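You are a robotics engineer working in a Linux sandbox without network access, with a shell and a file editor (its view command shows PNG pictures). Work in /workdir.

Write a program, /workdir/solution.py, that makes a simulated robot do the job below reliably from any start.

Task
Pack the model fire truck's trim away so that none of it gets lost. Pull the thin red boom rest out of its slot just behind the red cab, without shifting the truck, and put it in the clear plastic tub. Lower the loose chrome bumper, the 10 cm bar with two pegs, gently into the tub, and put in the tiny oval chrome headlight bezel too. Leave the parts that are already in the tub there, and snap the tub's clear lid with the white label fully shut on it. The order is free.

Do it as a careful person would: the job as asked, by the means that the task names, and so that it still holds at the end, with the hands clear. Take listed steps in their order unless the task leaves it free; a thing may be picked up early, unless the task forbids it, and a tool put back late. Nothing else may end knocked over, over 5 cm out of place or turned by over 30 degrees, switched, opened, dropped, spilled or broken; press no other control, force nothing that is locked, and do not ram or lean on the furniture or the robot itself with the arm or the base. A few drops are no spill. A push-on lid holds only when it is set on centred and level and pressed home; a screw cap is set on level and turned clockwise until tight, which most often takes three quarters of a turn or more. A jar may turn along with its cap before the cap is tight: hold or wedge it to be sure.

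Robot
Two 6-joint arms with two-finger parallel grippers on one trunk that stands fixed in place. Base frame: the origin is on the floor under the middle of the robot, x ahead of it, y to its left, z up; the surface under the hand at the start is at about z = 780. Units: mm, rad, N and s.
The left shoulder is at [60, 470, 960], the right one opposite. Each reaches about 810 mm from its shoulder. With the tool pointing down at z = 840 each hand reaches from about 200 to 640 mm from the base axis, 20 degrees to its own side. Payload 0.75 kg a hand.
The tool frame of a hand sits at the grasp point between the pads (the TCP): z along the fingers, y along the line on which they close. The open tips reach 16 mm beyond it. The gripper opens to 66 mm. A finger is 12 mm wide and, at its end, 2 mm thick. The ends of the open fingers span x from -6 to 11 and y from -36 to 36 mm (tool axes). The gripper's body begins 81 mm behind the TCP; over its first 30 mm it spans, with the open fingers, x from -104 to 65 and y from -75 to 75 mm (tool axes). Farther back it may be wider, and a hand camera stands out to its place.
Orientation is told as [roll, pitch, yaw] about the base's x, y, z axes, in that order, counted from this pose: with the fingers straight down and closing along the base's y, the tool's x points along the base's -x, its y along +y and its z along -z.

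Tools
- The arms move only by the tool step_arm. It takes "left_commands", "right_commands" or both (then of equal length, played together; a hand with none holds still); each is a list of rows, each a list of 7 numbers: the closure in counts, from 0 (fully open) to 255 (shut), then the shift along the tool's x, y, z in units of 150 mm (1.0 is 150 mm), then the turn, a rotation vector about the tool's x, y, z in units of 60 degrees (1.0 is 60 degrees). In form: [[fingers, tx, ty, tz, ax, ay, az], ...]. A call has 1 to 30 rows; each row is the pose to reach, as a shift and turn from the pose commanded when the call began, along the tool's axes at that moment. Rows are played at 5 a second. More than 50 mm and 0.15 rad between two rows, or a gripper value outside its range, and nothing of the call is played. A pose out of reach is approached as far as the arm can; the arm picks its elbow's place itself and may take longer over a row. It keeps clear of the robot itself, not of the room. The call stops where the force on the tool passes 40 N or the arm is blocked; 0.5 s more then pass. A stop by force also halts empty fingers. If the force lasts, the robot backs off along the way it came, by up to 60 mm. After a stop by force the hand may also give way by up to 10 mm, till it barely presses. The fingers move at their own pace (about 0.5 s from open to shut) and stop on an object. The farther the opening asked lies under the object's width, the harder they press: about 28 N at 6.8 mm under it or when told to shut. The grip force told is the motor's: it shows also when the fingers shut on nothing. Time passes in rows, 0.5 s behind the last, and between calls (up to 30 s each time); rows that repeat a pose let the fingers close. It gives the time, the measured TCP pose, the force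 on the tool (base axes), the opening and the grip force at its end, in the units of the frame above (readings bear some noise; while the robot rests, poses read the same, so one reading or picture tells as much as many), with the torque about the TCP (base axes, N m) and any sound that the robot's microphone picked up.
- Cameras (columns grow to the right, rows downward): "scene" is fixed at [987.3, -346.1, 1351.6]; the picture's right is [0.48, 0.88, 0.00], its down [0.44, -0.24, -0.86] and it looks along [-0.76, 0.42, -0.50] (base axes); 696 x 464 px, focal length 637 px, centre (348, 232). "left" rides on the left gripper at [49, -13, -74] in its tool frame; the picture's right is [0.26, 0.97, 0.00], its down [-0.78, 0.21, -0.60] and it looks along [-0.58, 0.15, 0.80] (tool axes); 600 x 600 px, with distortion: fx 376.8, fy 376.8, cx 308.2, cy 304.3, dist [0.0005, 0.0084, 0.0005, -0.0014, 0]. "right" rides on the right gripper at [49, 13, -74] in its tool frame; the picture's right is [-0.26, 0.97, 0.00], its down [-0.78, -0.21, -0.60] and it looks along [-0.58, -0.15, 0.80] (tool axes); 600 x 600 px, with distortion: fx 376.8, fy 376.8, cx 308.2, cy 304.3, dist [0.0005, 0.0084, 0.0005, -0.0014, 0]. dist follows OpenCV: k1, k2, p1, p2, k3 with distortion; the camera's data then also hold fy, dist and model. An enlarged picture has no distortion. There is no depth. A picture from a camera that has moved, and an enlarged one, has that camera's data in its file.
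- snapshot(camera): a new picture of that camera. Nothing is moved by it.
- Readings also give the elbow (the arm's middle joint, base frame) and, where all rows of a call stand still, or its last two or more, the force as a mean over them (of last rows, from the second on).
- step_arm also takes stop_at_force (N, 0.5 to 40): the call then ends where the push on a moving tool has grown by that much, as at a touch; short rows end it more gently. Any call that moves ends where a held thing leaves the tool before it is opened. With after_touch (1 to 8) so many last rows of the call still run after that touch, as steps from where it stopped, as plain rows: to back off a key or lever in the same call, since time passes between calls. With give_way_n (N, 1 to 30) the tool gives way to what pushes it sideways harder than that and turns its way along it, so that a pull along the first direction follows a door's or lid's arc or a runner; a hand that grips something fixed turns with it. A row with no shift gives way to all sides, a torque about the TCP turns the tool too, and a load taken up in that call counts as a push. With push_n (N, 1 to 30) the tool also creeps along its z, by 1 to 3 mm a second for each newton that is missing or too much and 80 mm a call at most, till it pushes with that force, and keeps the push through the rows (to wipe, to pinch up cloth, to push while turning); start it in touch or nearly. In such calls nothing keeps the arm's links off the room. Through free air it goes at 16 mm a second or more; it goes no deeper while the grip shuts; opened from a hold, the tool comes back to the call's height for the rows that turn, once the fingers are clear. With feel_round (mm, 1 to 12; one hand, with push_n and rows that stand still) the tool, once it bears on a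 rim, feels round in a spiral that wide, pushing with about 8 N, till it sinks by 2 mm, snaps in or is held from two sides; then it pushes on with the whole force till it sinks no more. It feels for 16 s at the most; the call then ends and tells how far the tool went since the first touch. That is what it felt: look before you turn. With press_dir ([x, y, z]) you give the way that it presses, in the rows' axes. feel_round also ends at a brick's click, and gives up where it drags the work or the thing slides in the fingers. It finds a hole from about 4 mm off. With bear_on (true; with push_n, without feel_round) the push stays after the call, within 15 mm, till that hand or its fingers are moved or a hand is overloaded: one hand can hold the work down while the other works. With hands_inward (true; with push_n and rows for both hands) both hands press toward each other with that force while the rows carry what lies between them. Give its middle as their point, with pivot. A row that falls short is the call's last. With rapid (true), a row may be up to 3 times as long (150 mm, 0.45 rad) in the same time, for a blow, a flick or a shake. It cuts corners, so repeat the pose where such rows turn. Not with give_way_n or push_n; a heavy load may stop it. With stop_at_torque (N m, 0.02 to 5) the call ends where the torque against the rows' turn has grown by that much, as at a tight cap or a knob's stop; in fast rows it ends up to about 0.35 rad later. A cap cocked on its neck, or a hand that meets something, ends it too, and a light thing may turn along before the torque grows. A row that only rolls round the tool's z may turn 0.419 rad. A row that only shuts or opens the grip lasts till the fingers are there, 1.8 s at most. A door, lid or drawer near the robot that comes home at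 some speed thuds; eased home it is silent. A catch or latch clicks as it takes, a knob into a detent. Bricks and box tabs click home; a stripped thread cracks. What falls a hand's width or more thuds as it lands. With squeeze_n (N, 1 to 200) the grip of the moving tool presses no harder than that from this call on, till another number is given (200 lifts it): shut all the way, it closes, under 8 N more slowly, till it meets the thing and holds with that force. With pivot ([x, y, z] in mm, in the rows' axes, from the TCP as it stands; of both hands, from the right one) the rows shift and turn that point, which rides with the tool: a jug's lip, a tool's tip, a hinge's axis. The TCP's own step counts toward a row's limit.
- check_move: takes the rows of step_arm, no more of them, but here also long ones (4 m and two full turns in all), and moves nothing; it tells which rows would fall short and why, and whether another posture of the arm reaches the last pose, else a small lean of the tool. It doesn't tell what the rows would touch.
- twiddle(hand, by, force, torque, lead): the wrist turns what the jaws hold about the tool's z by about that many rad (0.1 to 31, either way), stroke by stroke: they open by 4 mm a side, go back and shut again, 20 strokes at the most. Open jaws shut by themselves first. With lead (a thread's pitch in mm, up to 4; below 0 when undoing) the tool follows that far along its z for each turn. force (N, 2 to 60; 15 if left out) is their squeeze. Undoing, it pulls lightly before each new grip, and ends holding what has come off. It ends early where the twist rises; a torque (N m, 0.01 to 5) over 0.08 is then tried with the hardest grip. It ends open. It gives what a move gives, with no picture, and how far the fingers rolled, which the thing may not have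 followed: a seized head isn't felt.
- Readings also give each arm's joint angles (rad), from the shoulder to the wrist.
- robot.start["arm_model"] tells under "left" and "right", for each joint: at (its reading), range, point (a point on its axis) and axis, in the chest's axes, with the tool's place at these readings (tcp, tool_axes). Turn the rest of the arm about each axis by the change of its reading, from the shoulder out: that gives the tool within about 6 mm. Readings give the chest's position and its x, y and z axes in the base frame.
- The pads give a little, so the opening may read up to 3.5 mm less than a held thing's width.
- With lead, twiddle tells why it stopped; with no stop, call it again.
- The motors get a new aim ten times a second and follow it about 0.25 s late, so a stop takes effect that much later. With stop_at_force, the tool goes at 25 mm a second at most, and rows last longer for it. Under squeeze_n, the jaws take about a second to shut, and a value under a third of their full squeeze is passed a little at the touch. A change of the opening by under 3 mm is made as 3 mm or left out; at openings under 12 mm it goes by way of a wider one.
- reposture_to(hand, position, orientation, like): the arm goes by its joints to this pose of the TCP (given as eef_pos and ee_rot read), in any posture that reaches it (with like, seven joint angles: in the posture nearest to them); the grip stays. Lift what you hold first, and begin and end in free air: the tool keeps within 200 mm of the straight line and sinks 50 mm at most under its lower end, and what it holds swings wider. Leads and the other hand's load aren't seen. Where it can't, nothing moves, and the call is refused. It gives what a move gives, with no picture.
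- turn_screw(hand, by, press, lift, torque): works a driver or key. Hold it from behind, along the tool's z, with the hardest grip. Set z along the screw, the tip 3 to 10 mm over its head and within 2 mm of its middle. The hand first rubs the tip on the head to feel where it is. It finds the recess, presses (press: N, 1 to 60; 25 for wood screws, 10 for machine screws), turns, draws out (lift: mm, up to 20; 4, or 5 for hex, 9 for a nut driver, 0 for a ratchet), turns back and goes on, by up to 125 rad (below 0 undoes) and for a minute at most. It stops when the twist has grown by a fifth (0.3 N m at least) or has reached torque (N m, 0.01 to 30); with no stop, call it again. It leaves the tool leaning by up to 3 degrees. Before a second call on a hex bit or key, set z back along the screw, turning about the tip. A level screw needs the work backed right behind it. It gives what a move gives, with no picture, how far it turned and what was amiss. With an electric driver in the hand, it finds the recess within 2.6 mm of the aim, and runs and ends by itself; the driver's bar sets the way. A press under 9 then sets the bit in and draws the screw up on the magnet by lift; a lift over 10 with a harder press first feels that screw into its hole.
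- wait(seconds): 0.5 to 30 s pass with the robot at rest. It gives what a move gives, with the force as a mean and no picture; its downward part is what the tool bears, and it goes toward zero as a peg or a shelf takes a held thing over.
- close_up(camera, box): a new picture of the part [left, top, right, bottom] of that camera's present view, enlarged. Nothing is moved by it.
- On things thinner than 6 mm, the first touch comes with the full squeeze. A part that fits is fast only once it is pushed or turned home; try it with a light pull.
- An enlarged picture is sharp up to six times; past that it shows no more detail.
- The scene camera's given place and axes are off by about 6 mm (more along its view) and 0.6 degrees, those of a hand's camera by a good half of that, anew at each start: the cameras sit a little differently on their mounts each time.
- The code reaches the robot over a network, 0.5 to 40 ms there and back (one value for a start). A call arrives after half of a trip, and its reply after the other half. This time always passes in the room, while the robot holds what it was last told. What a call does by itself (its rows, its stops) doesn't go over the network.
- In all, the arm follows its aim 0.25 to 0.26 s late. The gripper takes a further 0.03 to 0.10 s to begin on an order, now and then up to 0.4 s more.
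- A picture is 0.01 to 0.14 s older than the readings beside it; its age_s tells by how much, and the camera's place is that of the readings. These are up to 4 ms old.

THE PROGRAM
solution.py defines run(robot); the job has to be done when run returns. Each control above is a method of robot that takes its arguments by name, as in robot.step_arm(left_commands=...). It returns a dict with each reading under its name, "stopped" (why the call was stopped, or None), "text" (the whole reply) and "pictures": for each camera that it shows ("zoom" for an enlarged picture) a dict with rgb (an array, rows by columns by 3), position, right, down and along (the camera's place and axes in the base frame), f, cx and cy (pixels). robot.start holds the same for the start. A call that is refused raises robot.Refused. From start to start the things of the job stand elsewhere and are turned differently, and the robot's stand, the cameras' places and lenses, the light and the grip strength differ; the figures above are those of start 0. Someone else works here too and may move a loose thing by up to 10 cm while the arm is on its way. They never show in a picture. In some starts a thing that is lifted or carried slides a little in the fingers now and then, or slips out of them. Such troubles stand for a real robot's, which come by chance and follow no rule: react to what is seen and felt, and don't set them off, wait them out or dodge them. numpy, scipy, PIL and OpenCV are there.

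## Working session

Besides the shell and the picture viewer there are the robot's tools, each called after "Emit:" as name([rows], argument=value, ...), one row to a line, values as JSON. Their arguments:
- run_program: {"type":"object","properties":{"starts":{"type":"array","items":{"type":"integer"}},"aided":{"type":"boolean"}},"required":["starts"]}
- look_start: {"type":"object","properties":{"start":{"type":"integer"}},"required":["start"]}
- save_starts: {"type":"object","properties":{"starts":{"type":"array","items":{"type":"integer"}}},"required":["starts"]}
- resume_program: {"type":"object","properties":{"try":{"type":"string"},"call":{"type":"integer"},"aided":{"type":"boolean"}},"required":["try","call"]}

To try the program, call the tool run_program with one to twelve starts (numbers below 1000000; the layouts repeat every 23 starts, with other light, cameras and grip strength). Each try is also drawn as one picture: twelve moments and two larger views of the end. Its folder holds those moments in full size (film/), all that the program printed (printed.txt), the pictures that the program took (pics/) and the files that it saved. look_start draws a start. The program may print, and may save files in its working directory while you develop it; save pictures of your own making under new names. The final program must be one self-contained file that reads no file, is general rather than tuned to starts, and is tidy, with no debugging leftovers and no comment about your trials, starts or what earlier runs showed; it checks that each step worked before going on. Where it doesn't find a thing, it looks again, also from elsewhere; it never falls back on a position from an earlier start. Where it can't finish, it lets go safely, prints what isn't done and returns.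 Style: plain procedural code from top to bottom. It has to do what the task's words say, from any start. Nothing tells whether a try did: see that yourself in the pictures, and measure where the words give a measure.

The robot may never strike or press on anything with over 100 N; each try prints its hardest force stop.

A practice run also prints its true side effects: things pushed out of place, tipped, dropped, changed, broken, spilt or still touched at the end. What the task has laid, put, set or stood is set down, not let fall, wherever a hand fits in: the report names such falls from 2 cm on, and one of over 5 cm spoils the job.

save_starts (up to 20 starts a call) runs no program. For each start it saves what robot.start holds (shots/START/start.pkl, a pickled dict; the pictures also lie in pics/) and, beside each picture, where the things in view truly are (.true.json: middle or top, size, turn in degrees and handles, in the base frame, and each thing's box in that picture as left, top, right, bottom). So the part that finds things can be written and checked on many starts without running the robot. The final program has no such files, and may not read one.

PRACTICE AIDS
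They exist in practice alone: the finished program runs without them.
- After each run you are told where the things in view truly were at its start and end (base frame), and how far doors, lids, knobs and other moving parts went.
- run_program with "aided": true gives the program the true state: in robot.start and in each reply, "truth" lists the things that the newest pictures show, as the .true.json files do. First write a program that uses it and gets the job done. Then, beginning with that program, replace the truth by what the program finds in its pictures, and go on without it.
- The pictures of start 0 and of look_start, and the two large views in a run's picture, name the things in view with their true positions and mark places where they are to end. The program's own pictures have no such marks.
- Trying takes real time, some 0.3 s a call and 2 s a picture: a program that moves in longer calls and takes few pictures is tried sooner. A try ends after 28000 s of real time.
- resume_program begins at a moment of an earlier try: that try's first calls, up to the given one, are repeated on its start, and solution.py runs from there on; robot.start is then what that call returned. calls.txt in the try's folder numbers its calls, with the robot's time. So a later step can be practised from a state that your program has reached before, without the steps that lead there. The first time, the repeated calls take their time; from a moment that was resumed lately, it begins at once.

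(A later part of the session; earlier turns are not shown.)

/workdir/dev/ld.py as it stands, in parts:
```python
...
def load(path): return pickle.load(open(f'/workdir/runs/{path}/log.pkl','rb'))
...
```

```bash
cd /workdir; cat src/80_parts.py src/85_lid.py src/90_main.py
```

```text
# ---------------------------------------------------------------- packing the parts

SLOT_TILT, PLATE = 47 * DEG, 3.0


def holding(arm):
    """Whether the fingers' opening still is that of their load; if not, the load is given up."""
    if arm.load and not max(0.6 * arm.load.width, arm.load.width - 4.5) < arm.opening < arm.load.width + 3.5:
        arm.load = None
    return arm.load is not None


def take(arm, name, place, width):
    """Shuts the fingers on a thing. Tells whether they hold it."""
    set_fingers(arm, 0.0, rows=6)
    arm.load = load_of(name, tool_now(arm), place, width)
    return holding(arm)


def let_go(arm, opening):
    """Opens the fingers a little and draws them straight up."""
    set_fingers(arm, opening)
    arm.load = None
    now = tool_now(arm)
    move(arm, shifted(now, 12 * UP), step=4, rest=0, free=False)
    move(arm, shifted(now, max(30.0, TABLE + HOVER + 10 - apply(now, PADS)[2]) * UP), step=15)


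def best_grasp(world, name, place):
    """The arm, tool pose and way in that suit both the grip and the setting down; or None."""
    best = None
    for tried, (cost, arm, tool, way) in enumerate(grasps(world, name, place)[:12]):
        if best and (tried > 3 or cost > best[0]):
            break
        spot = resting_place(world, arm, load_of(name, tool, place, GRIPS[name].width))
        if spot and (not best or cost + spot[0] < best[0]):
            best = (cost + spot[0], arm, tool, way)
    return best and best[1:]


def grip_lying(world, name, place):
    """Grips a part that lies on the table at about this place, after a last look. Gives the arm that holds it, or None."""
    for _ in range(4):
        plan = best_grasp(world, name, place)
        if not plan:
            return None
        arm, tool, way = plan
        seen = confirm(world, look_from(world, arm, hover_over(tool)), name, place[:3, 3], (110, 110))
        if seen is None:
            return None
        turn = wrap(yaw_of(seen) - yaw_of(place), LOOKS[name].turn)
        seen, planned = flat_pose(*seen[:2, 3], yaw_of(place) + turn), place
        place = world.last_seen[name] = seen
        if np.linalg.norm(seen[:2, 3] - planned[:2, 3]) < 4 and abs(turn) < 10 * DEG:
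            tool = seen @ inverse(planned) @ tool
            set_fingers(arm, GRIPS[name].opening)
            if arrive(arm, shifted(tool, 1.5 * UP), way, tries=2):
                nudge(arm, (-1.5 if GRIPS[name].depth else -3.5) * UP, step=2)
                if take(arm, name, place, GRIPS[name].width):
                    arm.load.held[1, 3] = 0.0
                    return arm
            let_go(arm, GRIPS[name].opening)
    return None


def slot_grasp(slot):
    """The tool pose that pinches the boom rest's near horn, slanting in from the front with the camera on top."""
    rotation = slot[:3, :3] @ rot_y(-SLOT_TILT) @ TOOL_DOWN @ rot_z(np.pi)
    return pose(rotation, apply(slot, (-13.5, 0, HORN_TOP - 5)) - rotation @ PADS)


def see_slot(world, slot, back, up):
    """Looks along the boom rest from this far behind and above its grip. Gives the arm and the slot's pose, or None for it."""
    arm = arms_for(world, slot[:3, 3])[0]
    tool = slot_grasp(slot)
    tool = shifted(tool, up * UP - back * slot[:3, 0] - arm.mount[1, 3] * tool[:3, 1])
    view = look_from(world, arm, tool)
    return arm, confirm(world, view, "boom rest in its slot", slot[:3, 3], (90, 130), np.arange(-30, 31, 5) * DEG)


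def find_truck(world):
    """Notes where the boom rest stands on the truck, which is beside the cab's red roof. Tells whether it does."""
    for sweep in (None, *SURVEYS[1:]):
        if sweep:
            survey(world, *sweep)
        score, cab = max((matches(view, "cab", np.r_[650, view.camera[1, 3], TABLE], (130, 300), [0.0])[0]
                          for view in world.views), key=lambda match: match[0])
        for side in (-60, 60) if score > LOOKS["cab"].sure else ():
            slot = see_slot(world, shifted(cab, (18, side, 0)), 40, 90)[1]
            if slot is not None and 35 < np.linalg.norm(slot[:2, 3] - cab[:2, 3]) < 120:
                world.truck = slot
                return True
    return False


def grip_in_slot(world):
    """Pinches the boom rest where it stands, after a last look. Gives the arm that holds it, or None."""
    for _ in range(3):
        planned = world.truck
        arm, slot = see_slot(world, planned, 35, 50)
        if slot is None:
            return None
        world.truck = slot
        if np.linalg.norm(slot[:2, 3] - planned[:2, 3]) < 4:
            set_fingers(arm, 14.0)
            tool = slot_grasp(slot)
            upright = slot @ pose(rot_x(np.pi / 2), (0, PLATE / 2, HORN_TOP - 18.2))
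            if arrive(arm, tool, unit(0.6 * slot[:3, 0] - 0.8 * UP), tries=2) and take(arm, "boom rest", upright, PLATE):
                return arm
            let_go(arm, 14.0)
    return None


def carrying_height(arm, tool):
    """The TCP's height at which the load, held like this, passes over the tub."""
    lowest = apply(tool @ arm.load.held, hull_of(arm.load.name))[:, 2].min()
    return TABLE + HOVER + tool[2, 3] - lowest


def lift_clear(world, arm):
    """Draws the load straight up, slowly at first, and then away from the truck. Tells whether it is still held."""
    start = tool_now(arm)
    in_slot = start[2, 3] > TABLE + HOVER
    move(arm, shifted(start, (30 if in_slot else 10) * UP), step=2.5 if in_slot else 4.0, rest=0, free=False)
    if in_slot and holding(arm):
        move(arm, shifted(start, 42 * UP), shifted(start, 42 * UP - 100 * world.truck[:3, 0]), step=12)
    return holding(arm)


def stow(world, arm):
    """Lifts the load, lowers it to a free spot of the tub's floor and lets go. Tells whether it got there."""
    spot = resting_place(world, arm, arm.load)
    if not lift_clear(world, arm):
        return False
    for _ in range(4):
        if spot:
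            tool = world.places["tub"] @ spot[1]
            height = max(carrying_height(arm, each) for each in (tool, tool_now(arm)))
            travel(arm, shifted(tool, (height - tool[2, 3]) * UP), height, step=20)
            if not holding(arm):
                return False
            if fit_tub(snapshot(arm), world.places["tub"], FIXED, 2.0).support[0] > 0.5:
                there = arrive(arm, shifted(tool, 1.0 * UP), -UP, within=2.5, tries=1)
                if not holding(arm):
                    return False
                if there or abs(fingers_off(arm, tool)[2]) < 12:
                    nudge(arm, -2.0 * UP, step=1.0)
                    let_go(arm, arm.load.release)
                    return True
        if not inspect_tub(world) or not holding(arm):
            return False
        spot = resting_place(world, arm, arm.load)
    return False


def pick(world, name):
    """Grips the part: where it was last seen, else wherever a new search shows it. Gives the arm, or None."""
    if name not in world.last_seen and name == "boom rest":
        return grip_in_slot(world) or (grip_in_slot(world) if find_truck(world) else None)
    for sweep in (None, *SURVEYS):
        if sweep:
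            survey(world, *sweep)
        elif name in world.last_seen:
            place = world.last_seen[name][:3, 3]
            view = look_down(world, arms_for(world, place)[0], place, 300)
            world.views = [view] if view else []
        for place in likely_places(world, world.views, name):
            arm = grip_lying(world, name, place)
            if arm:
                return arm
    return None


def pack(world, name):
    """Puts one part into the tub. Tells whether it is then seen there."""
    before = ndimage.binary_dilation(world.taken, iterations=3)
    for _ in range(5):
        arm = pick(world, name)
        if arm:
            stow(world, arm)
            world.last_seen[name] = levelled(tool_now(arm))
            put_back(world, arm)
        if inspect_tub(world) and np.sum(world.taken & ~before) > 50:
            return True
        if not arm:
            break
    return False


def put_back(world, arm):
    """Sets a load that is still in the hand down on a clear part of the table."""
    if holding(arm):
        tool = tool_now(arm)
        tool[:2, 3] = 350, SHOULDER[arm.hand][1] * 0.7
        lowest = apply(tool @ arm.load.held, hull_of(arm.load.name))[:, 2].min()
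        tool = shifted(tool, (TABLE + 1 - lowest) * UP)
        travel(arm, shifted(tool, RUN_UP * UP))
        arrive(arm, tool, -UP, tries=1)
        world.last_seen[arm.load.name] = levelled(tool)
        let_go(arm, arm.load.release if holding(arm) else FULL_OPENING)


# ---------------------------------------------------------------- the lid
# Heights of the lid's underside over the table: lying loose on the rim, and pressed home.

LID_LOOSE, LID_HOME = 48.3, 44.3
LID_RIM, RIM_WIDTH = 61.5, 7.6
PINCHES = [(abs(along) / 18 + abs(lean) / 7, tool_at(np.array([along, side * LID_RIM, 2 + 5 * abs(np.sin(lean * DEG))]), yaw, lean * DEG))
           for side in (1, -1) for along in (0, 18, -18, 36, -36) for lean in (0, 8, -8, 15, -15, 22, -22) for yaw in (0.0, np.pi)]


def strain(arm, tool):
    """How awkward a pose is for the arm, with room to rise from it; infinite beyond its reach."""
    if not (reachable(arm, tool) and reachable(arm, shifted(tool, 30 * UP))):
        return np.inf
    return max(np.linalg.norm(wrist_of(arm.hand, tool)) - 555, 0) / 15 + 0.2 * abs(joints_for(arm, tool)[5])


def seat_for(world, arm, held):
    """The lid's pose over the tub, turned the way that suits the arm better, and the strain of setting it there."""
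    seats = [world.places["tub"] @ turn for turn in (np.eye(4), HALF_TURN)]
    return min(((seat, strain(arm, shifted(seat, LID_LOOSE * UP) @ inverse(held))) for seat in seats), key=lambda each: each[1])


def best_pinch(world):
    """The arm and the tool pose in the lid's frame that suit both lifting the lid and setting it on; or None."""
    lid, hand, options = world.places["lid"], hand_points(24.0), []
    for arm in world.arms.values():
        for cost, pinch in PINCHES:
            tool = lid @ pinch
            cost += strain(arm, tool) + 2 * seat_for(world, arm, inverse(pinch))[1]
            if np.isfinite(cost) and lid[2, 3] < TABLE + 20:
                way = outward_and_down(arm, tool)
                cost += max(6 - clearance(world, np.vstack([apply(shifted(tool, -back * way), hand) for back in (0, 17, RUN_UP)])), 0) * 3
            options.append((cost, arm, pinch))
    cost, arm, pinch = min(options, key=lambda option: option[0])
    return (arm, pinch) if cost < 40 else None


def grip_lid(world):
    """Pinches the lid by its rim, after a last look. Gives the arm that holds it, or None."""
    for _ in range(3):
        plan = best_pinch(world)
        if not plan:
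            return None
        arm, pinch = plan
        planned = world.places["lid"]
        tool = planned @ pinch
        view = look_from(world, arm, shifted(tool, (HOVER + 14) * UP + 10 * tool[:3, 0] * (1, 1, 0)))
        fit = fit_lid(view, planned, LYING, 4.0)
        if fit.support.min() < 0.5:
            return None
        lid = world.places["lid"] = fit.pose
        if np.linalg.norm(lid[:2, 3] - planned[:2, 3]) < 5:
            set_fingers(arm, 24.0)
            if arrive(arm, lid @ pinch, tries=2) and take(arm, "lid", lid, RIM_WIDTH):
                return arm
            let_go(arm, 24.0)
    return None


def watch_tub(world, arm):
    """Brings this hand's camera to see the tub at a slant from its own side, clear of the other hand's work."""
    target = world.places["tub"][:3, 3] + 30 * UP
    tool = viewpoint(arm, target, 310, -np.sign(SHOULDER[arm.hand][1]) * 80 * DEG, 45 * DEG)
    if tool is None:
        return False
    travel(arm, tool)
    if arm.opening < FULL_OPENING - 2:
        set_fingers(arm, FULL_OPENING)
    return True


def see_lid(watcher, guess):
    """The lid's pose near this guess as the watching hand sees it, and the picture; None for a lid not seen."""
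    view = snapshot(watcher)
    fit = fit_lid(view, guess)
    fit = fit_lid(view, fit.pose, reach=3.0)
    return (fit.pose if fit.support.min() > 0.4 else None), view


def set_lid_on(world, arm):
    """Carries the lid over the tub and lays it on the rim, steered by the other hand's camera. Tells whether it did."""
    watcher = world.arms[OTHER[arm.hand]]
    start = tool_now(arm)
    move(arm, shifted(start, 12 * UP), step=4, rest=0, free=False)
    aside = shifted(start, (TABLE + HOVER + 6 - world.places["lid"][2, 3]) * UP)
    move(arm, aside, step=12)
    for _ in range(3):
        if not (holding(arm) and watch_tub(world, watcher) and refit_ring(world, snapshot(watcher), "tub")):
            return False
        seat, effort = seat_for(world, arm, arm.load.held)
        if not np.isfinite(effort):
            return False
        move(arm, shifted(seat, (HOVER + 6) * UP) @ inverse(arm.load.held), step=20, rest=2)
        for _ in range(5):
            lid, view = see_lid(watcher, tool_now(arm) @ arm.load.held) if holding(arm) else (None, None)
            if lid is None or fit_tub(view, seat, FIXED, 2.0).support.max() < 0.3:
                break
            arm.load.held = inverse(tool_now(arm)) @ lid
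            off = inverse(seat) @ lid
            if np.abs(apply(off, CORNERS) - CORNERS - (LID_LOOSE + 3) * UP).max(0) @ (1, 1, 0.3) < 2.0:
                move(arm, shifted(tool_now(arm), (LID_LOOSE - 1.3 - off[2, 3]) * UP), step=2.5, rest=2, free=False)
                if not holding(arm):
                    return False
                let_go(arm, 14.0)
                return True
            arrive(arm, shifted(seat, (LID_LOOSE + 3) * UP) @ inverse(arm.load.held), within=0.8, tries=2)
        if holding(arm):
            move(arm, shifted(tool_now(arm), 20 * UP), aside, step=20)
    return False


CORNERS = np.array([(x, y, 0.0) for x in (-75, 75) for y in (-50, 50)])


def lid_on_tub(world, watcher):
    """The lid's pose in the tub's frame, if the watching hand sees it on the tub; else None."""
    tub = world.places["tub"]
    view = snapshot(watcher)
    fit = max((fit_lid(view, shifted(tub @ turn, 46 * UP)) for turn in (np.eye(4), HALF_TURN)), key=lambda fit: fit.support.min())
    fit = fit_lid(view, fit.pose, reach=3.0)
    if fit.support.min() < 0.4:
        return None
    world.places["lid"] = fit.pose
    return inverse(tub) @ fit.pose


def press_lid(world, arm):
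    """Presses on the lid's middle with shut fingers, harder and harder, till it snaps. Tells whether it was heard to."""
    top = world.places["lid"][:3, 3] + 1.5 * UP
    tools = [tool_at(top, bearing(arm, top), lean * DEG, bearing(arm, top)) for lean in (0, 8, 16, 24)]
    tool = min(tools, key=lambda each: strain(arm, each) + 8 * (1 + each[2, 2]))
    travel(arm, shifted(tool, 50 * UP))
    set_fingers(arm, 0.0)
    snapped = False
    if arrive(arm, shifted(tool, 2 * UP), within=2.0):
        move(arm, shifted(tool, -2 * UP), step=2, free=False)
        for force in range(4, 40, 3):
            stopped = bear_down(arm, arm.q, force)
            snapped = "heard: snap" in arm.reply["text"]
            if stopped or snapped:
                break
        bear_down(arm, arm.q, 1.0)
    move(arm, shifted(tool, 60 * UP), step=10)
    return snapped


def shut_tub(world):
    """Sets the lid on and presses it home. Tells whether it is seen to be shut."""
    presser, watcher = arms_for(world, world.places["tub"][:3, 3])
    for _ in range(4):
        if not find_ring(world, arms_for(world, world.places["lid"][:3, 3])[0], "lid"):
            return False
        arm = grip_lid(world)
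        if not arm or not set_lid_on(world, arm):
            continue
        if arm is watcher:
            park(arm)
            park(presser)
        else:
            park(watcher)
        watch_tub(world, watcher)
        lid_on_tub(world, watcher)
        snapped = press_lid(world, presser)
        park(presser)
        lid = lid_on_tub(world, watcher)
        return snapped and lid is not None
    return False


# ---------------------------------------------------------------- the job

def get_bearings(world):
    """Finds the tub, the lid and the truck, and learns the arms' errors. Tells whether the work can begin."""
    for sweep in SURVEYS:
        survey(world, *sweep)
        if len(world.places) == 2:
            return calibrate(world) and find_truck(world) and inspect_tub(world)
    return False


def run(robot):
    world = SimpleNamespace(robot=robot, arms={hand: new_arm(robot, hand) for hand in SHOULDER},
                            places={}, sightings=[], views=[], last_seen={}, truck=None, taken=None)
    undone = ["bumper", "boom rest", "bezel", "lid"]
    if get_bearings(world):
        views = [renewed(view) for view in world.views]
        for name in ("bumper", "boom rest", "bezel"):
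            world.views = views
            if pack(world, name):
                undone.remove(name)
        if shut_tub(world):
            undone.remove("lid")
    for arm in world.arms.values():
        park(arm)
    print("Not done: " + ", ".join(undone) if undone else "The trim is in the tub and the lid is shut.")
```

```bash
cd /workdir; cat dev/devlog.py dev/trace.py dev/ld.py dev/t27.py; cat dev/exp_e.py
```

```text
import pickle,time
np.set_printoptions(precision=1,suppress=True,linewidth=200)
LOG=[]
def keep(tag,**kw): LOG.append(dict(tag=tag,**kw))
def keep_view(tag,v,**kw):
    keep(tag,view={k:x for k,x in vars(v).items() if k not in('arm','shade')},hand=v.arm.hand,mount=v.arm.mount.copy(),errors=v.arm.errors.copy(),**kw)
def dump(): pickle.dump(LOG,open('log.pkl','wb'))
def truth_of(reply):
    return {t['name']:t for t in reply.get('truth',[])}
def truth_pose(t,z=TABLE,quarter=np.pi/2): return flat_pose(t['centre'][0],t['centre'][1],t['yaw']*DEG+quarter,z)
def err6(a,b): return difference(a,b)*np.r_[[1/DEG]*3,1,1,1]
def xyy(f): return np.r_[f[:3,3],yaw_of(f)/DEG]
TAG=['']; TRUTH={}
_view_of=view_of
def view_of(arm,picture):
    v=_view_of(arm,picture); keep_view(TAG[0],v,n=len(LOG)); return v
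class Spy:
    def __init__(s,r): s.r=r; s.start=r.start; s.Refused=r.Refused; TRUTH.update(truth_of(r.start)); s.n=0
    def __getattr__(s,k):
        f=getattr(s.r,k)
        def g(**kw):
            x=f(**kw); s.n+=1
            if isinstance(x,dict):
                TRUTH.update(truth_of(x))
                if k=='step_arm':
                    extra=[l for l in x['text'].split('\n') if any(w in l.lower() for w in('sound','reach','click','thud','short','slid','heard'))]
                    if x['stopped'] or extra: print('   [call',s.n,'stopped',x['stopped'],extra,']')
            return x
        return g
def new_world(robot): return SimpleNamespace(robot=robot,arms={h:new_arm(robot,h) for h in SHOULDER},places={},sightings=[])
def state(w):
    return dict(places=w.places,arms={h:{k:v for k,v in vars(a).items() if k not in('robot','reply')} for h,a in w.arms.items()},truth=dict(TRUTH))
def save_state(w,name='state.pkl'): pickle.dump(state(w),open(name,'wb'))
def restore(robot,path):
    w=new_world(robot); s=pickle.load(open(path,'rb')); w.places=s['places']
    for k,v in s['truth'].items(): TRUTH.setdefault(k,v)
    for h,a in w.arms.items(): vars(a).update(s['arms'][h])
    return w
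def scene_zoom(robot,P,half):
    p=robot.start['pictures'].get('scene') or SCENE[0]
    d=np.array(P)-p['position']; z=d@np.array(p['along']); u=p['cx']+p['f']*(d@np.array(p['right']))/z; v=p['cy']+p['f']*(d@np.array(p['down']))/z
    s=half*p['f']/z; u=np.clip(u,s*1.5,696-s*1.5); v=np.clip(v,s,464-s)
    keep('scene',rgb=robot.close_up(camera='scene',box=[int(u-s*1.5),int(v-s),int(u+s*1.5),int(v+s)])['pictures']['zoom']['rgb'])
SCENE=[dict(position=np.array([987.3,-346.1,1351.6]),right=[0.48,0.88,0],down=[.44,-.24,-.86],along=[-.76,.42,-.5],f=637,cx=348,cy=232)]
def show(*names):
    for n in names: t=TRUTH.get(n); print('     truth',n,t and (t['centre'],t['yaw'],t['tilt'],t['foot_top_z']))
def rd(arm,s=''): print(s,'tip',apply(tool_now(arm),PADS),'F',arm.force,'open',arm.opening,'grip',arm.reply[arm.hand+'_grasp_force'])


# ---- tracing (development only)
import functools
SPY=[None]; WORLD=[None]; DEPTH=[0]
def brief(x):
    if isinstance(x,np.ndarray):
        if x.shape==(4,4): return '<%.1f %.1f %.1f y%.1f t%.1f>'%(*x[:3,3],yaw_of(x)/DEG,min(tilt_of(x),np.pi-tilt_of(x))/DEG)
        return str(np.round(x,1)) if x.size<8 else 'arr'
    if isinstance(x,SimpleNamespace): return getattr(x,'hand',None) or ('view' if hasattr(x,'rgb') else '' if hasattr(x,'places') else 'fit%s %.2f'%(np.round(x.support,2),x.in_view) if hasattr(x,'support') else 'ns')
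    if isinstance(x,(tuple,list)): return '('+' '.join(brief(y) for y in x[:4])+')'
    if isinstance(x,(float,np.floating)): return '%.2f'%x
    return str(x)
def out(*a): LINES.append('%4d %5.0fs '%(SPY[0].n,SPY[0].t)+' '*DEPTH[0]+' '.join(str(x) for x in a))
LINES=[]
def traced(name,after=None,args=True):
    f=globals()[name]
    def g(*a,**k):
        if a and hasattr(a[0],'places'): WORLD[0]=a[0]
        old=TAG[0]; TAG[0]=name if name in TAGGED else old; DEPTH[0]+=1
        try: r=f(*a,**k)
        finally: DEPTH[0]-=1; TAG[0]=old
        out(name,' '.join(brief(x) for x in a) if args else '','->',brief(r),after(r,*a) if after else '')
        return r
    globals()[name]=g
TAGGED={'survey','calibrate','find_ring','inspect_tub','grip_lying','grip_in_slot','find_truck','stow','grip_lid','set_lid_on','lid_on_tub','pick'}
def tip(arm): return 'tip %s open %.1f F %s'%(np.round(apply(tool_now(arm),PADS),1),arm.opening,np.round(arm.force))
for n in('survey','calibrate','find_ring','find_truck','likely_places','confirm','match_closely','best_grasp','grip_lying','grip_in_slot','stow','pick','pack','best_pinch','grip_lid','set_lid_on','lid_on_tub','press_lid','shut_tub','lift_clear'): traced(n)
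traced('refit_ring',lambda r,w,v,n:brief(w.places[n]))
traced('inspect_tub',lambda r,w:(w.taken.sum() if w.taken is not None else '',keep('taken',taken=w.taken,tub=w.places['tub'])))
traced('take',lambda r,a,*x:tip(a)); traced('let_go',lambda r,a,*x:tip(a))
traced('arrive',lambda r,a,g,*x:'off %s F %s'%(np.round(fingers_off(a,g),1),np.round(a.force)))
traced('bear_down',lambda r,a,*x:tip(a))
traced('see_lid',lambda r,*x:brief(inverse(WORLD[0].places['tub'])@r[0]) if r[0] is not None else '')
_fit_tub=fit_tub
def fit_tub(view,guess,slack=LOOSE,reach=8.0):
    r=_fit_tub(view,guess,slack,reach)
    if slack is FIXED: out('tub there?',brief(r))
    return r
WATCH=('chrome bumper','headlight bezel','boom rest','parts tub','tub lid','model fire truck')
class Spy2:
    def __init__(s,r): s.r=r; s.start=r.start; s.Refused=r.Refused; TRUTH.update(truth_of(r.start)); s.n=0; s.t=0; SPY[0]=s
    def __getattr__(s,k):
        f=getattr(s.r,k)
        def g(**kw):
            x=f(**kw); s.n+=1
            if isinstance(x,dict):
                s.t=x.get('time_s',s.t)
                for n,t in truth_of(x).items():
                    o=TRUTH.get(n)
                    if n in WATCH and k!='step_arm' and o and (np.abs(np.subtract(o['centre'],t['centre'])).max()>1.5 or abs(o['yaw']-t['yaw'])>2): out('   TRUTH',n,t['centre'],t['yaw'],t['tilt']); TRUTH[n]=t
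                    elif not o: TRUTH[n]=t
                if k=='step_arm':
                    extra=[l for l in x['text'].split('\n') if any(w in l.lower() for w in('sound','reach','click','thud','short','slid','heard'))]
                    if x['stopped'] or extra: out('   !! stopped',x['stopped'],extra)
            return x
        return g
_run=run
def run(robot):
    try: _run(Spy2(robot))
    finally:
        open('trace.txt','w').write('\n'.join(LINES)+'\n')
        if WORLD[0]: keep('state',**state(WORLD[0]))
        dump(); print('\n'.join(l[:150] for l in LINES if '!!' in l)[-600:])
from sol import *
import glob,time
np.set_printoptions(precision=2,suppress=True,linewidth=200)
def load(path): return pickle.load(open(f'/workdir/runs/{path}/log.pkl','rb'))
def mkarm(hand): return SimpleNamespace(hand=hand,mount=nominal_mount(hand),errors=np.zeros(9),mount_known=True)
def mkview(e,arm=None):
    v=SimpleNamespace(**e['view']); v.shade=None
    if arm is None:
        arm=mkarm(e['hand']); arm.mount=e['mount']; arm.errors=e['errors']
    v.camera=true_tool(arm,v.q)@arm.mount
    v.arm=arm
    return v
def loadrun(path):
    L=load(path); S=[e for e in L if e['tag']=='state'][-1]
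    arms={h:SimpleNamespace(**a) for h,a in S['arms'].items()}
    V=[]
    for e in L:
        if 'view' in e: v=mkview(e,arms[e['hand']]); v.tag=e['tag']; V.append(v)
    return SimpleNamespace(L=L,S=S,arms=arms,V=V,truth=S['truth'],places=S['places'])
def save(name,im): cv2.imwrite(name,np.nan_to_num(im)[...,::-1].clip(0,255).astype(np.uint8) if im.ndim==3 else im)
def tile(ims,cols,size=None):
    if size: ims=[cv2.resize(np.nan_to_num(i),(size,int(size*i.shape[0]/i.shape[1])),interpolation=cv2.INTER_AREA) for i in ims]
    ims=[np.dstack([i]*3) if i.ndim==2 else i for i in ims]
    h=max(i.shape[0] for i in ims); w=max(i.shape[1] for i in ims)
    ims=[np.pad(np.nan_to_num(i),((0,h-i.shape[0]),(0,w-i.shape[1]),(0,0))) for i in ims]
    while len(ims)%cols: ims.append(ims[0]*0)
    return np.vstack([np.hstack(ims[i:i+cols]) for i in range(0,len(ims),cols)])
def dots(im,px,col=(255,0,0),r=1):
    for p in np.asarray(px).reshape(-1,2): cv2.circle(im,(int(round(p[0])),int(round(p[1]))),r,col,-1)
def text(im,s,at=(4,16),col=(255,255,0),sc=.5): cv2.putText(im,s,at,0,sc,col,1,cv2.LINE_AA)
def ray(v,px):
    d=np.r_[(np.array(px,float)-v.centre)/v.focal,1]; return v.camera[:3,3],unit(v.camera[:3,:3]@d)
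def tri(obs):
    A=np.zeros((3,3)); b=np.zeros(3)
    for v,px in obs:
        o,d=ray(v,px); M=np.eye(3)-np.outer(d,d); A+=M; b+=M@o
    p=np.linalg.solve(A,b); return p,np.array([np.linalg.norm(np.cross(p-ray(v,px)[0],ray(v,px)[1])) for v,px in obs])
from ld import *
import sys
R=loadrun(sys.argv[1]); ims=[]
for v in R.V:
    if v.tag in sys.argv[2].split(','):
        im=v.rgb.copy(); m=np.isnan(clear_of_fingers(v)[...,0]); im[m]=im[m]//2+np.array([0,0,100],np.uint8); ims.append(im)
ims=eval('ims['+sys.argv[3]+']')
save('m1.png',tile(ims,int(sys.argv[4]),int(sys.argv[5])))
def run(robot):
    robot=Spy(robot); robot.start.setdefault('pictures',{}); w=restore(robot,'/workdir/runs/017_start0/state.pkl'); arm=w.arms['right']; L=w.arms['left']
    try:
        tub=w.places['tub']@HALF_TURN; held=w.places['held']
        move(L,viewpoint(L,tub[:3,3]+30*UP,270,-1.3,40*DEG),rest=2)
        tub=levelled(fit_tub(snapshot(L),tub,LYING,3).pose)
        def look(z,s,cam=L):
            TAG[0]='left'; v=snapshot(cam); t=fit_tub(v,tub,LYING,3); f=fit_lid(v,shifted(tub,(0,0,z)))
            print(s,'tub',err6(t.pose,tub),t.support,'lid-tub',err6(f.pose,tub),f.support,round(f.in_view,2)); show('tub lid','parts tub'); return f.pose
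        g=shifted(tub,(0,0,62))@inverse(held)
        move(arm,shifted(g,(0,0,25))); move(arm,g,step=8,rest=2); held=inverse(tool_now(arm))@look(62,'high')
        g=shifted(tub,(0,0,51.5))@inverse(held)
        print(arrive(arm,g),fingers_off(arm,g)); look(52,'hover'); save_state(w,'hover.pkl'); print('call',robot.n)
        for z in(49,47):
            move(arm,shifted(g,(0,0,z-51.5)),step=3,rest=2,free=False); print(z,err6(tool_now(arm)@held,tub),arm.force)
        look(46,'down')
        set_fingers(arm,14); look(46,'released'); scene_zoom(robot,tub[:3,3]+30*UP,80)
        move(arm,shifted(tool_now(arm),(0,0,30)),step=10); look(46,'clear'); set_fingers(arm,66); park(arm); park(L)
        move(arm,viewpoint(arm,tub[:3,3]+30*UP,290,1.2,45*DEG),rest=2); look(46,'right',arm)
        set_fingers(L,0); g=tool_at(tub[:3,3]+51*UP,bearing(L,tub[:3,3])); print(reachable(L,g)); move(L,shifted(g,(0,0,60))); arrive(L,g); save_state(w); print('call',robot.n)
        move(L,shifted(g,(0,0,-4)),step=2,free=False)
        for F in range(4,44,4):
            r=bear_down(L,L.q,F); print(F,apply(tool_now(L),PADS)-tub[:3,3],L.reply['left_mean force'],r)
            if r: break
        print(L.reply['text'][-300:])
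        bear_down(L,L.q,1); move(L,shifted(g,(0,0,60)),step=10); park(L); look(44,'after',arm); scene_zoom(robot,tub[:3,3]+30*UP,80)
    finally:
        keep('state',**state(w)); dump()
```

```bash
cd /workdir; ls runs/021_start0; cut -c1-190 runs/021_start0/trace.txt | tail -90; cat runs/021_start0/printed.txt | tail -20
```

```text
calls.txt
film
film.png
log.pkl
pics
printed.txt
solution.py
trace.txt
 333   574s       !! stopped None ['right hand out of reach, approached as far as the arm can: row 1 (row 1: the arm would meet the other arm; short by 15.0 mm and 0.105 rad)']
 335   575s       !! stopped None ['left hand out of reach, approached as far as the arm can: row 1 (row 1: the arm would meet the other arm; short by 24.0 mm and 0.0 rad)']
 336   576s       !! stopped None ['right hand out of reach, approached as far as the arm can: row 1 (row 1: the arm would meet the other arm; short by 10.0 mm and 0.035 rad)']
 337   576s    tub there? fit[0.8 1. ] 0.82
 337   576s    tub there? fit[0.9 1. ] 0.82
 337   576s    tub there? fit[0.9 1. ] 0.82
 337   576s   inspect_tub  -> True (np.int64(8453), None)
 339   578s   tub there? fit[0.6 0.9] 0.29
 344   586s   arrive left <418.9 61.2 798.7 y146.2 t0.0> [-0. -0. -1.] -> True off [-0.5  0.   0.3] F [ 1. -2.  4.]
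 348   592s       !! stopped None ['left hand out of reach, approached as far as the arm can: row 5 (row 5: the arm would meet the other arm; short by 12.0 mm and 0.0 rad)']
 348   592s   let_go left 14.50 -> None tip [413.9  68.8 827.8] open 14.7 F [ -2.   4. -14.]
 348   592s  stow  left -> True 
 352   600s       TRUTH headlight bezel [419.0, 63.0, 783.0] -34.0 0
 352   600s    refit_ring  view tub -> True <411.7 40.5 779.9 y146.3 t0.0>
 352   600s   find_ring  left tub -> view 
 356   609s   tub there? fit[1. 1.] 1.00
 356   609s   tub there? fit[1. 1.] 0.88
 356   609s   tub there? fit[1. 1.] 0.88
 356   609s  inspect_tub  -> True (np.int64(4708), None)
 356   609s pack  bezel -> True 
 359   615s   refit_ring  view lid -> True <378.0 -149.9 780.1 y0.4 t0.0>
 359   615s  find_ring  right lid -> view 
 359   615s   best_pinch  -> (right <3.0 -61.5 18.0 y180.0 t0.0>) 
 367   628s   arrive right <381.7 -212.0 797.5 y-179.6 t0.3> -> True off [ 0.  -0.3  0.2] F [-10.  -8.   5.]
 368   629s   take right lid <378.3 -150.4 779.9 y0.4 t0.3> 7.60 -> True tip [ 379.2 -211.   781.4] open 7.6 F [-7. -6.  5.]
 368   629s  grip_lid  -> right 
 372   637s      TRUTH tub lid [382.0, -150.0, 857.0] -90.0 1
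 372   637s   refit_ring  view tub -> True <411.3 40.6 779.8 y146.2 t0.0>
 374   640s       TRUTH tub lid [416.0, 40.0, 855.0] -124.0 0
 374   640s   see_lid left <411.9 40.6 852.0 y-33.7 t0.1> -> (<412.7 40.9 851.5 y-33.9 t0.6> view) <-0.9 -1.0 71.7 y179.9 t0.6>
 374   640s   tub there? fit[0.8 0.8] 0.99
 384   654s   arrive right <379.8 -12.2 848.9 y146.1 t0.5> -> True off [ 0.2 -0.5  0. ] F [-14. -20.  -0.]
 385   654s       TRUTH boom rest [377.0, 20.0, 783.0] -121.0 90
 385   654s       TRUTH parts tub [412.0, 36.0, 805.0] -124.0 0
 385   654s       TRUTH chrome bumper [445.0, 13.0, 794.0] 176.0 0
 385   654s       TRUTH headlight bezel [418.0, 60.0, 783.0] -34.0 0
 385   654s       TRUTH tub lid [415.0, 40.0, 835.0] -124.0 1
 385   654s   see_lid left <411.0 41.2 831.6 y-33.7 t0.5> -> (<410.9 41.6 831.9 y-33.7 t0.6> view) <0.9 -0.6 52.1 y-179.9 t0.6>
 385   654s   tub there? fit[0.3 0.1] 0.99
 390   662s   arrive right <380.0 -12.6 848.7 y146.1 t0.4> -> True off [ 0.2 -0.5  0.3] F [-15. -20.  -1.]
 391   662s       TRUTH boom rest [376.0, 18.0, 783.0] -121.0 90
 391   662s       TRUTH parts tub [411.0, 33.0, 805.0] -124.0 0
 391   662s       TRUTH chrome bumper [444.0, 10.0, 794.0] 176.0 0
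 391   662s       TRUTH headlight bezel [416.0, 58.0, 783.0] -34.0 0
 391   662s   see_lid left <410.7 41.3 830.9 y-33.4 t0.2> -> (<410.7 40.9 832.3 y-33.2 t1.8> view) <0.7 0.1 52.5 y-179.4 t1.8>
 391   662s   tub there? fit[0.2 0.1] 0.99
 394   666s      TRUTH tub lid [378.0, -151.0, 857.0] -90.0 2
 394   666s   refit_ring  view tub -> True <407.5 33.2 780.2 y146.1 t0.0>
 396   670s       TRUTH tub lid [414.0, 32.0, 858.0] -125.0 1
 396   670s   see_lid left <409.9 33.2 852.4 y-34.1 t0.2> -> (<410.1 32.6 854.0 y-34.1 t1.5> view) <-2.4 -0.9 73.9 y179.8 t1.5>
 396   670s   tub there? fit[0.8 0.8] 1.00
 406   684s   arrive right <376.2 -19.0 849.1 y146.0 t1.1> -> True off [ 0.4  0.5 -0.1] F [-12. -17.   1.]
 407   684s       TRUTH boom rest [373.0, 13.0, 783.0] -120.0 90
 407   684s       TRUTH parts tub [407.0, 28.0, 805.0] -124.0 0
 407   684s       TRUTH chrome bumper [441.0, 6.0, 794.0] 176.0 0
 407   684s       TRUTH headlight bezel [413.0, 53.0, 783.0] -34.0 0
 407   684s       TRUTH tub lid [410.0, 32.0, 836.0] -124.0 1
 407   684s   see_lid left <406.9 32.9 832.1 y-33.5 t0.5> -> (<406.9 32.8 832.0 y-33.4 t0.7> view) <0.3 0.6 51.8 y-179.5 t0.7>
 407   684s   tub there? fit[0.2 0.2] 1.00
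 410   689s      TRUTH tub lid [379.0, -150.0, 857.0] -90.0 2
 410   689s   refit_ring  view tub -> True <403.9 27.9 779.9 y146.5 t0.0>
 412   692s       TRUTH tub lid [409.0, 28.0, 855.0] -124.0 0
 412   692s   see_lid left <405.8 28.4 851.7 y-33.4 t0.2> -> (<406.0 28.6 851.6 y-33.4 t0.3> view) <-1.3 -1.8 71.7 y-179.9 t0.3>
 412   692s   tub there? fit[0.8 0.8] 0.99
 422   707s   arrive right <372.8 -24.8 848.9 y146.4 t1.1> -> True off [-0.2 -0.5 -0.1] F [-14. -18.   0.]
 423   707s       TRUTH boom rest [370.0, 8.0, 783.0] -120.0 90
 423   707s       TRUTH parts tub [404.0, 23.0, 805.0] -123.0 0
 423   707s       TRUTH chrome bumper [438.0, 2.0, 794.0] 177.0 0
 423   707s       TRUTH headlight bezel [410.0, 48.0, 783.0] -33.0 0
 423   707s       TRUTH tub lid [407.0, 28.0, 835.0] -124.0 0
 423   707s   see_lid left <403.7 28.6 831.7 y-33.1 t0.4> -> (<403.7 28.5 831.8 y-33.1 t0.5> view) <0.5 -0.4 51.9 y-179.6 t0.5>
 423   707s   tub there? fit[0.4 0.2] 0.98
 428   714s   arrive right <372.9 -24.8 848.4 y146.4 t1.0> -> True off [ 0.1 -0.4 -0.6] F [-12. -16.   1.]
 429   714s       TRUTH boom rest [369.0, 6.0, 783.0] -120.0 90
 429   714s       TRUTH parts tub [404.0, 21.0, 805.0] -124.0 0
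 429   714s       TRUTH chrome bumper [437.0, -1.0, 794.0] 176.0 0
 429   714s       TRUTH tub lid [407.0, 28.0, 837.0] -124.0 2
 429   714s   see_lid left <403.4 28.5 832.3 y-33.0 t0.4> -> (<403.2 28.2 832.8 y-32.8 t1.5> view) <0.8 0.1 52.9 y-179.3 t1.5>
 429   714s   tub there? fit[0.2 0.1] 0.99
 430   718s  set_lid_on  right -> False 
 433   723s      TRUTH tub lid [326.0, -405.0, 889.0] -90.0 2
 433   723s   refit_ring  view lid -> False <378.3 -150.4 779.9 y0.4 t0.3>
 439   732s   survey  0.00 370.00 -> None 
 441   737s   refit_ring  view lid -> False <378.3 -150.4 779.9 y0.4 t0.3>
 448   749s   survey  0.70 430.00 -> None 
 451   758s   refit_ring  view lid -> False <378.3 -150.4 779.9 y0.4 t0.3>
 457   767s   survey  -0.70 320.00 -> None 
 459   770s   refit_ring  view lid -> False <378.3 -150.4 779.9 y0.4 t0.3>
 459   770s  find_ring  right lid -> None 
 459   770s shut_tub  -> False 
Not done: lid
3   574s       !! stopped None ['right hand out of reach, approached as far as the arm can: row 1 (row 1: the arm would meet the other arm; short b
 335   575s       !! stopped None ['left hand out of reach, approached as far as the arm can: row 1 (row 1: the arm would meet the other arm; short by
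 336   576s       !! stopped None ['right hand out of reach, approached as far as the arm can: row 1 (row 1: the arm would meet the other arm; short b
 348   592s       !! stopped None ['left hand out of reach, approached as far as the arm can: row 5 (row 5: the arm would meet the other arm; short by
```

```bash
cd /workdir; python3 - <<'E'
import json,glob
for t in json.load(open(glob.glob('shots/0/pics/*scene*.true.json')[0])) if glob.glob('shots/0/pics/*scene*.true.json') else []:
    print(t)
E
ls shots shots/0 shots/0/pics | head -50; cut -c1-170 runs/021_start0/trace.txt | sed -n 1,60p
```

```text
time_s
things
shots:
0
1
10
11
12
13
14
15
16
17
18
19
2
20
21
22
23
24
25
26
27
28
29
3
30
31
32
33
34
35
36
37
38
39
4
5
6
7
8
9

shots/0:
pics
start.pkl

shots/0/pics:
000_left.json
000_left.png
000_left.true.json
  14    21s survey  0.00 370.00 -> None 
  37    74s calibrate  -> True 
  43    92s   match_closely view boom rest in its slot <634.0 56.1 780.0 y0.0 t0.0> -> (0.89 <634.2 55.5 780.0 y2.2 t0.0>) 
  43    92s  confirm  view boom rest in its slot [634.   61.1 780. ] (90 130) arr -> <634.2 55.5 780.0 y2.2 t0.0> 
  43    92s find_truck  -> True 
  46   100s   refit_ring  view tub -> True <410.8 40.9 779.9 y146.3 t0.0>
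  46   100s  find_ring  left tub -> view 
  50   108s  tub there? fit[1. 1.] 0.97
  50   108s  tub there? fit[1. 1.] 0.88
  50   108s  tub there? fit[1. 1.] 0.88
  50   108s inspect_tub  -> True (np.int64(956), None)
  50   108s   likely_places  (view view view view) bumper -> (<372.0 192.1 780.0 y177.9 t0.0>) 
  50   108s    best_grasp  bumper <372.0 192.1 780.0 y177.9 t0.0> -> (left <372.7 192.1 799.0 y177.9 t8.0> [ 0.6 -0.3 -0.8]) 
  53   123s     match_closely view bumper <367.0 191.6 780.0 y-173.2 t0.0> -> (0.55 <369.5 190.1 780.0 y-178.0 t0.0>) 
  53   123s    confirm  view bumper [372.  192.1 780. ] (110 110) -> <369.5 190.1 780.0 y-178.0 t0.0> 
  59   131s    arrive left <370.3 190.1 800.5 y-178.0 t8.0> [ 0.6 -0.3 -0.8] -> True off [-0.  -0.3  0.4] F [-10.   9.   4.]
  61   134s    take left bumper <369.5 190.1 780.0 y-178.0 t0.0> 14.60 -> False tip [372.5 189.8 782.9] open 0.0 F [-2.  2.  5.]
  64   139s    let_go left 36.00 -> None tip [372.6 189.2 857.6] open 36.1 F [ -1.  -1. -10.]
  64   139s    best_grasp  bumper <369.5 190.1 780.0 y-178.0 t0.0> -> (left <370.3 190.1 799.0 y-178.0 t8.0> [ 0.6 -0.3 -0.8]) 
  67   152s       TRUTH chrome bumper [373.0, 231.0, 792.0] -91.0 0
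  68   152s     match_closely view bumper <367.5 242.1 780.0 y177.9 t0.0> -> (0.42 <366.8 242.6 780.0 y-179.7 t0.0>) 
  68   152s    confirm  view bumper [369.5 190.1 780. ] (110 110) -> None 
  68   152s   grip_lying  bumper <372.0 192.1 780.0 y177.9 t0.0> -> None 
  81   172s   survey  0.00 370.00 -> None 
  81   172s   likely_places  (view view view view) bumper -> (<369.0 242.4 780.0 y177.9 t0.0>) 
  81   172s    best_grasp  bumper <369.0 242.4 780.0 y177.9 t0.0> -> (left <369.7 242.3 799.0 y177.9 t8.0> [ 0.6 -0.2 -0.8]) 
  85   190s     match_closely view bumper <367.0 243.4 780.0 y177.9 t0.0> -> (0.54 <366.7 242.3 780.0 y-179.7 t0.0>) 
  85   190s    confirm  view bumper [369.  242.4 780. ] (110 110) -> <366.7 242.3 780.0 y-179.7 t0.0> 
  91   199s    arrive left <367.4 242.3 800.5 y-179.7 t8.0> [ 0.6 -0.2 -0.8] -> True off [ 0.5  0.  -0.4] F [-10.   6.   4.]
  93   202s    take left bumper <366.7 242.3 780.0 y-179.7 t0.0> 14.60 -> True tip [367.5 241.9 783. ] open 14.0 F [-9.  6.  5.]
  93   202s   grip_lying  bumper <369.0 242.4 780.0 y177.9 t0.0> -> left 
  93   202s  pick  bumper -> left 
  94   205s   lift_clear  left -> True 
  97   211s      TRUTH chrome bumper [446.0, 18.0, 861.0] 175.0 1
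  97   211s   tub there? fit[0.8 0.8] 0.35
 102   218s   arrive left <455.1 18.1 801.6 y86.3 t8.0> [-0. -0. -1.] -> True off [ 1.2 -0.6  0.8] F [-11.  11.   4.]
 106   224s   let_go left 21.60 -> None tip [454.7  18.1 852.2] open 21.2 F [-4.  3. -8.]
 106   224s  stow  left -> True 
 109   229s       TRUTH chrome bumper [446.0, 17.0, 794.0] 176.0 0
 109   229s    refit_ring  view tub -> True <411.1 40.9 780.0 y146.3 t0.0>
 109   229s   find_ring  left tub -> view 
 113   237s   tub there? fit[1. 1.] 0.98
 113   237s   tub there? fit[1. 1.] 0.88
 113   237s   tub there? fit[1. 1.] 0.88
 113   237s  inspect_tub  -> True (np.int64(3497), None)
 113   237s pack  bumper -> True 
 118   248s     match_closely view boom rest in its slot <633.2 54.5 780.0 y0.0 t0.0> -> (0.90 <633.9 54.7 780.0 y2.2 t0.0>) 
 118   248s    confirm  view boom rest in its slot [634.2  55.5 780. ] (90 130) arr -> <633.9 54.7 780.0 y2.2 t0.0> 
 124   256s    arrive left <606.7 53.7 871.7 y2.2 t47.0> [ 0.6  0.  -0.8] -> True off [0.2 0.  0.9] F [-20.  21.   2.]
 125   258s    take left boom rest <633.9 56.2 849.8 y2.2 t90.0> 3.00 -> True tip [620.7  54.  862.1] open 2.5 F [-8.  8.  3.]
 125   258s   grip_in_slot  -> left 
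 125   258s  pick  boom rest -> left 
 127   268s   lift_clear  left -> True 
 129   271s      TRUTH boom rest [389.0, 29.0, 866.0] -137.0 34
 129   271s   tub there? fit[0.9 0.8] 0.47
 134   278s   arrive left <368.7 33.9 828.5 y-51.3 t24.0> [-0. -0. -1.] -> True off [-1.  -2.  -0.1] F [-3.  6.  5.]
 138   284s   let_go left 13.00 -> None tip [378.2  33.8 854.5] open 13.6 F [-1.  2. -9.]
 138   284s  stow  left -> True 
 143   296s       TRUTH boom rest [380.0, 24.0, 783.0] -122.0 90
 143   296s    refit_ring  view tub -> True <411.4 40.0 779.7 y146.3 t0.0>
```

View /workdir/runs/021_start0/film.png

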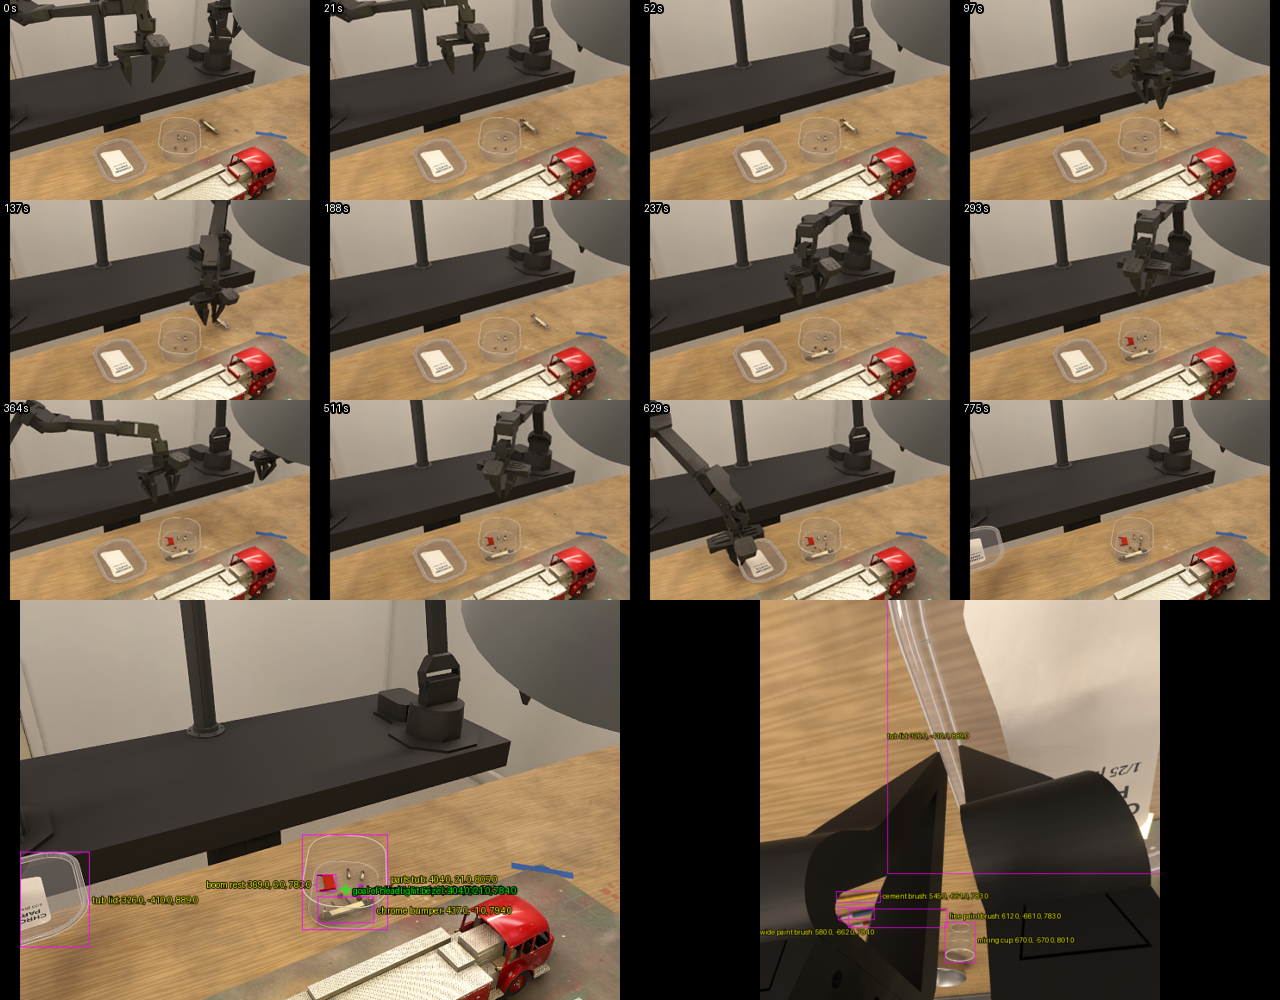

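```bash
cd /workdir; python3 - <<'E'
import json,glob,collections,numpy as np
D=collections.defaultdict(dict)
for s in range(40):
    for f in glob.glob(f'shots/{s}/pics/*.true.json'):
        for t in json.load(open(f))['things']:
            D[t['name']][s]=t
import pickle
for p in glob.glob('runs/02*/log.pkl'):
    try:
        L=pickle.load(open(p,'rb'))
    except Exception as e: continue
    S=[e for e in L if e['tag']=='state'][-1]
    if '021' in p:
        for n,t in S['truth'].items():
            if n not in D: print('extra',n,t['centre'],t.get('size'))
for n,d in D.items():
    c=np.array([t.get('centre') or t.get('top') for t in d.values()])
    print(n,len(d),c.min(0),c.max(0),list(d.values())[0].get('size'))
print(D['chrome bumper'][0])
E
```

```text
extra mixing cup [670.0, -570.0, 801.0] [44.0, 43.0, 42.0]
extra paper towel [833.0, 46.0, 783.0] None
extra model fire axe [802.0, -135.0, 784.0] [31.0, 28.0, 2.0]
extra ladder bracket [762.0, -11.0, 785.0] [2.0, 18.0, 27.0]
extra mirror stay [737.0, 150.0, 784.0] [17.0, 17.0, 1.0]
extra mirror strut [763.0, 130.0, 785.0] [12.0, 12.0, 1.0]
extra pin drill [806.0, -239.0, 787.0] [92.0, 27.0, 7.0]
boom rest 40 [ 638. -147.  854.] [638. 104. 854.] [3.0, 42.0, 27.0]
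parts tub 40 [ 364. -156.  805.] [415.  86. 805.] [128.0, 184.0, 50.0]
chrome bumper 40 [297.  13. 792.] [458. 392. 792.] [37.0, 96.0, 25.0]
headlight bezel 40 [244.  54. 782.] [449. 299. 782.] [15.0, 8.0, 4.0]
roof beacon 40 [ 377. -176.  786.] [439. 101. 786.] [9.0, 9.0, 12.0]
tub lid 38 [ 380. -350.  783.] [ 380. -100.  783.] [132.0, 188.0, 7.0]
model extinguisher 40 [ 324. -119.  785.] [458. 126. 785.] [7.0, 25.0, 7.0]
model fire truck 34 [ 639. -249.  824.] [640.   1. 824.] [452.0, 101.0, 66.0]
rear left wheel 36 [ 608. -375.  804.] [ 608. -125.  804.] None
front left wheel 35 [595. -96. 804.] [595. 154. 804.] None
truck cab 38 [637. -72. 841.] [637. 178. 841.] [111.0, 99.0, 76.0]
front right wheel 7 [679. -94. 804.] [680. 156. 804.] None
dusting brush 2 [ 507. -684.  785.] [ 507. -684.  785.] [179.0, 18.0, 15.0]
cement brush 2 [ 545. -661.  783.] [ 545. -661.  783.] [172.0, 7.0, 6.0]
wide paint brush 2 [ 580. -662.  784.] [ 580. -662.  784.] [174.0, 9.0, 8.0]
fine paint brush 2 [ 612. -661.  783.] [ 612. -661.  783.] [172.0, 7.0, 6.0]
wax tin 2 [ 555. -480.  787.] [ 555. -480.  787.] [52.0, 52.0, 15.0]
sanding block 2 [ 600. -850.  791.] [ 600. -850.  791.] [70.0, 26.0, 22.0]
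magnifier head 23 [ 651.   68. 1254.] [ 652.  318. 1254.] None
mirror head 1 [752. 130. 785.] [752. 130. 785.] [20.0, 10.0, 2.0]
clothes peg leg 4 [550. 590. 790.] [579. 590. 790.] None
clothes peg 4 [520. 585. 784.] [550. 585. 784.] [72.0, 11.0, 9.0]
rear right wheel 1 [ 677. -123.  804.] [ 677. -123.  804.] None
{'name': 'chrome bumper', 'centre': [376.0, 179.0, 792.0], 'size': [37.0, 96.0, 25.0], 'yaw': -89.0, 'tilt': 0, 'foot_top_z': [780.0, 805.0], 'box': [211, 80, 255, 187]}
```

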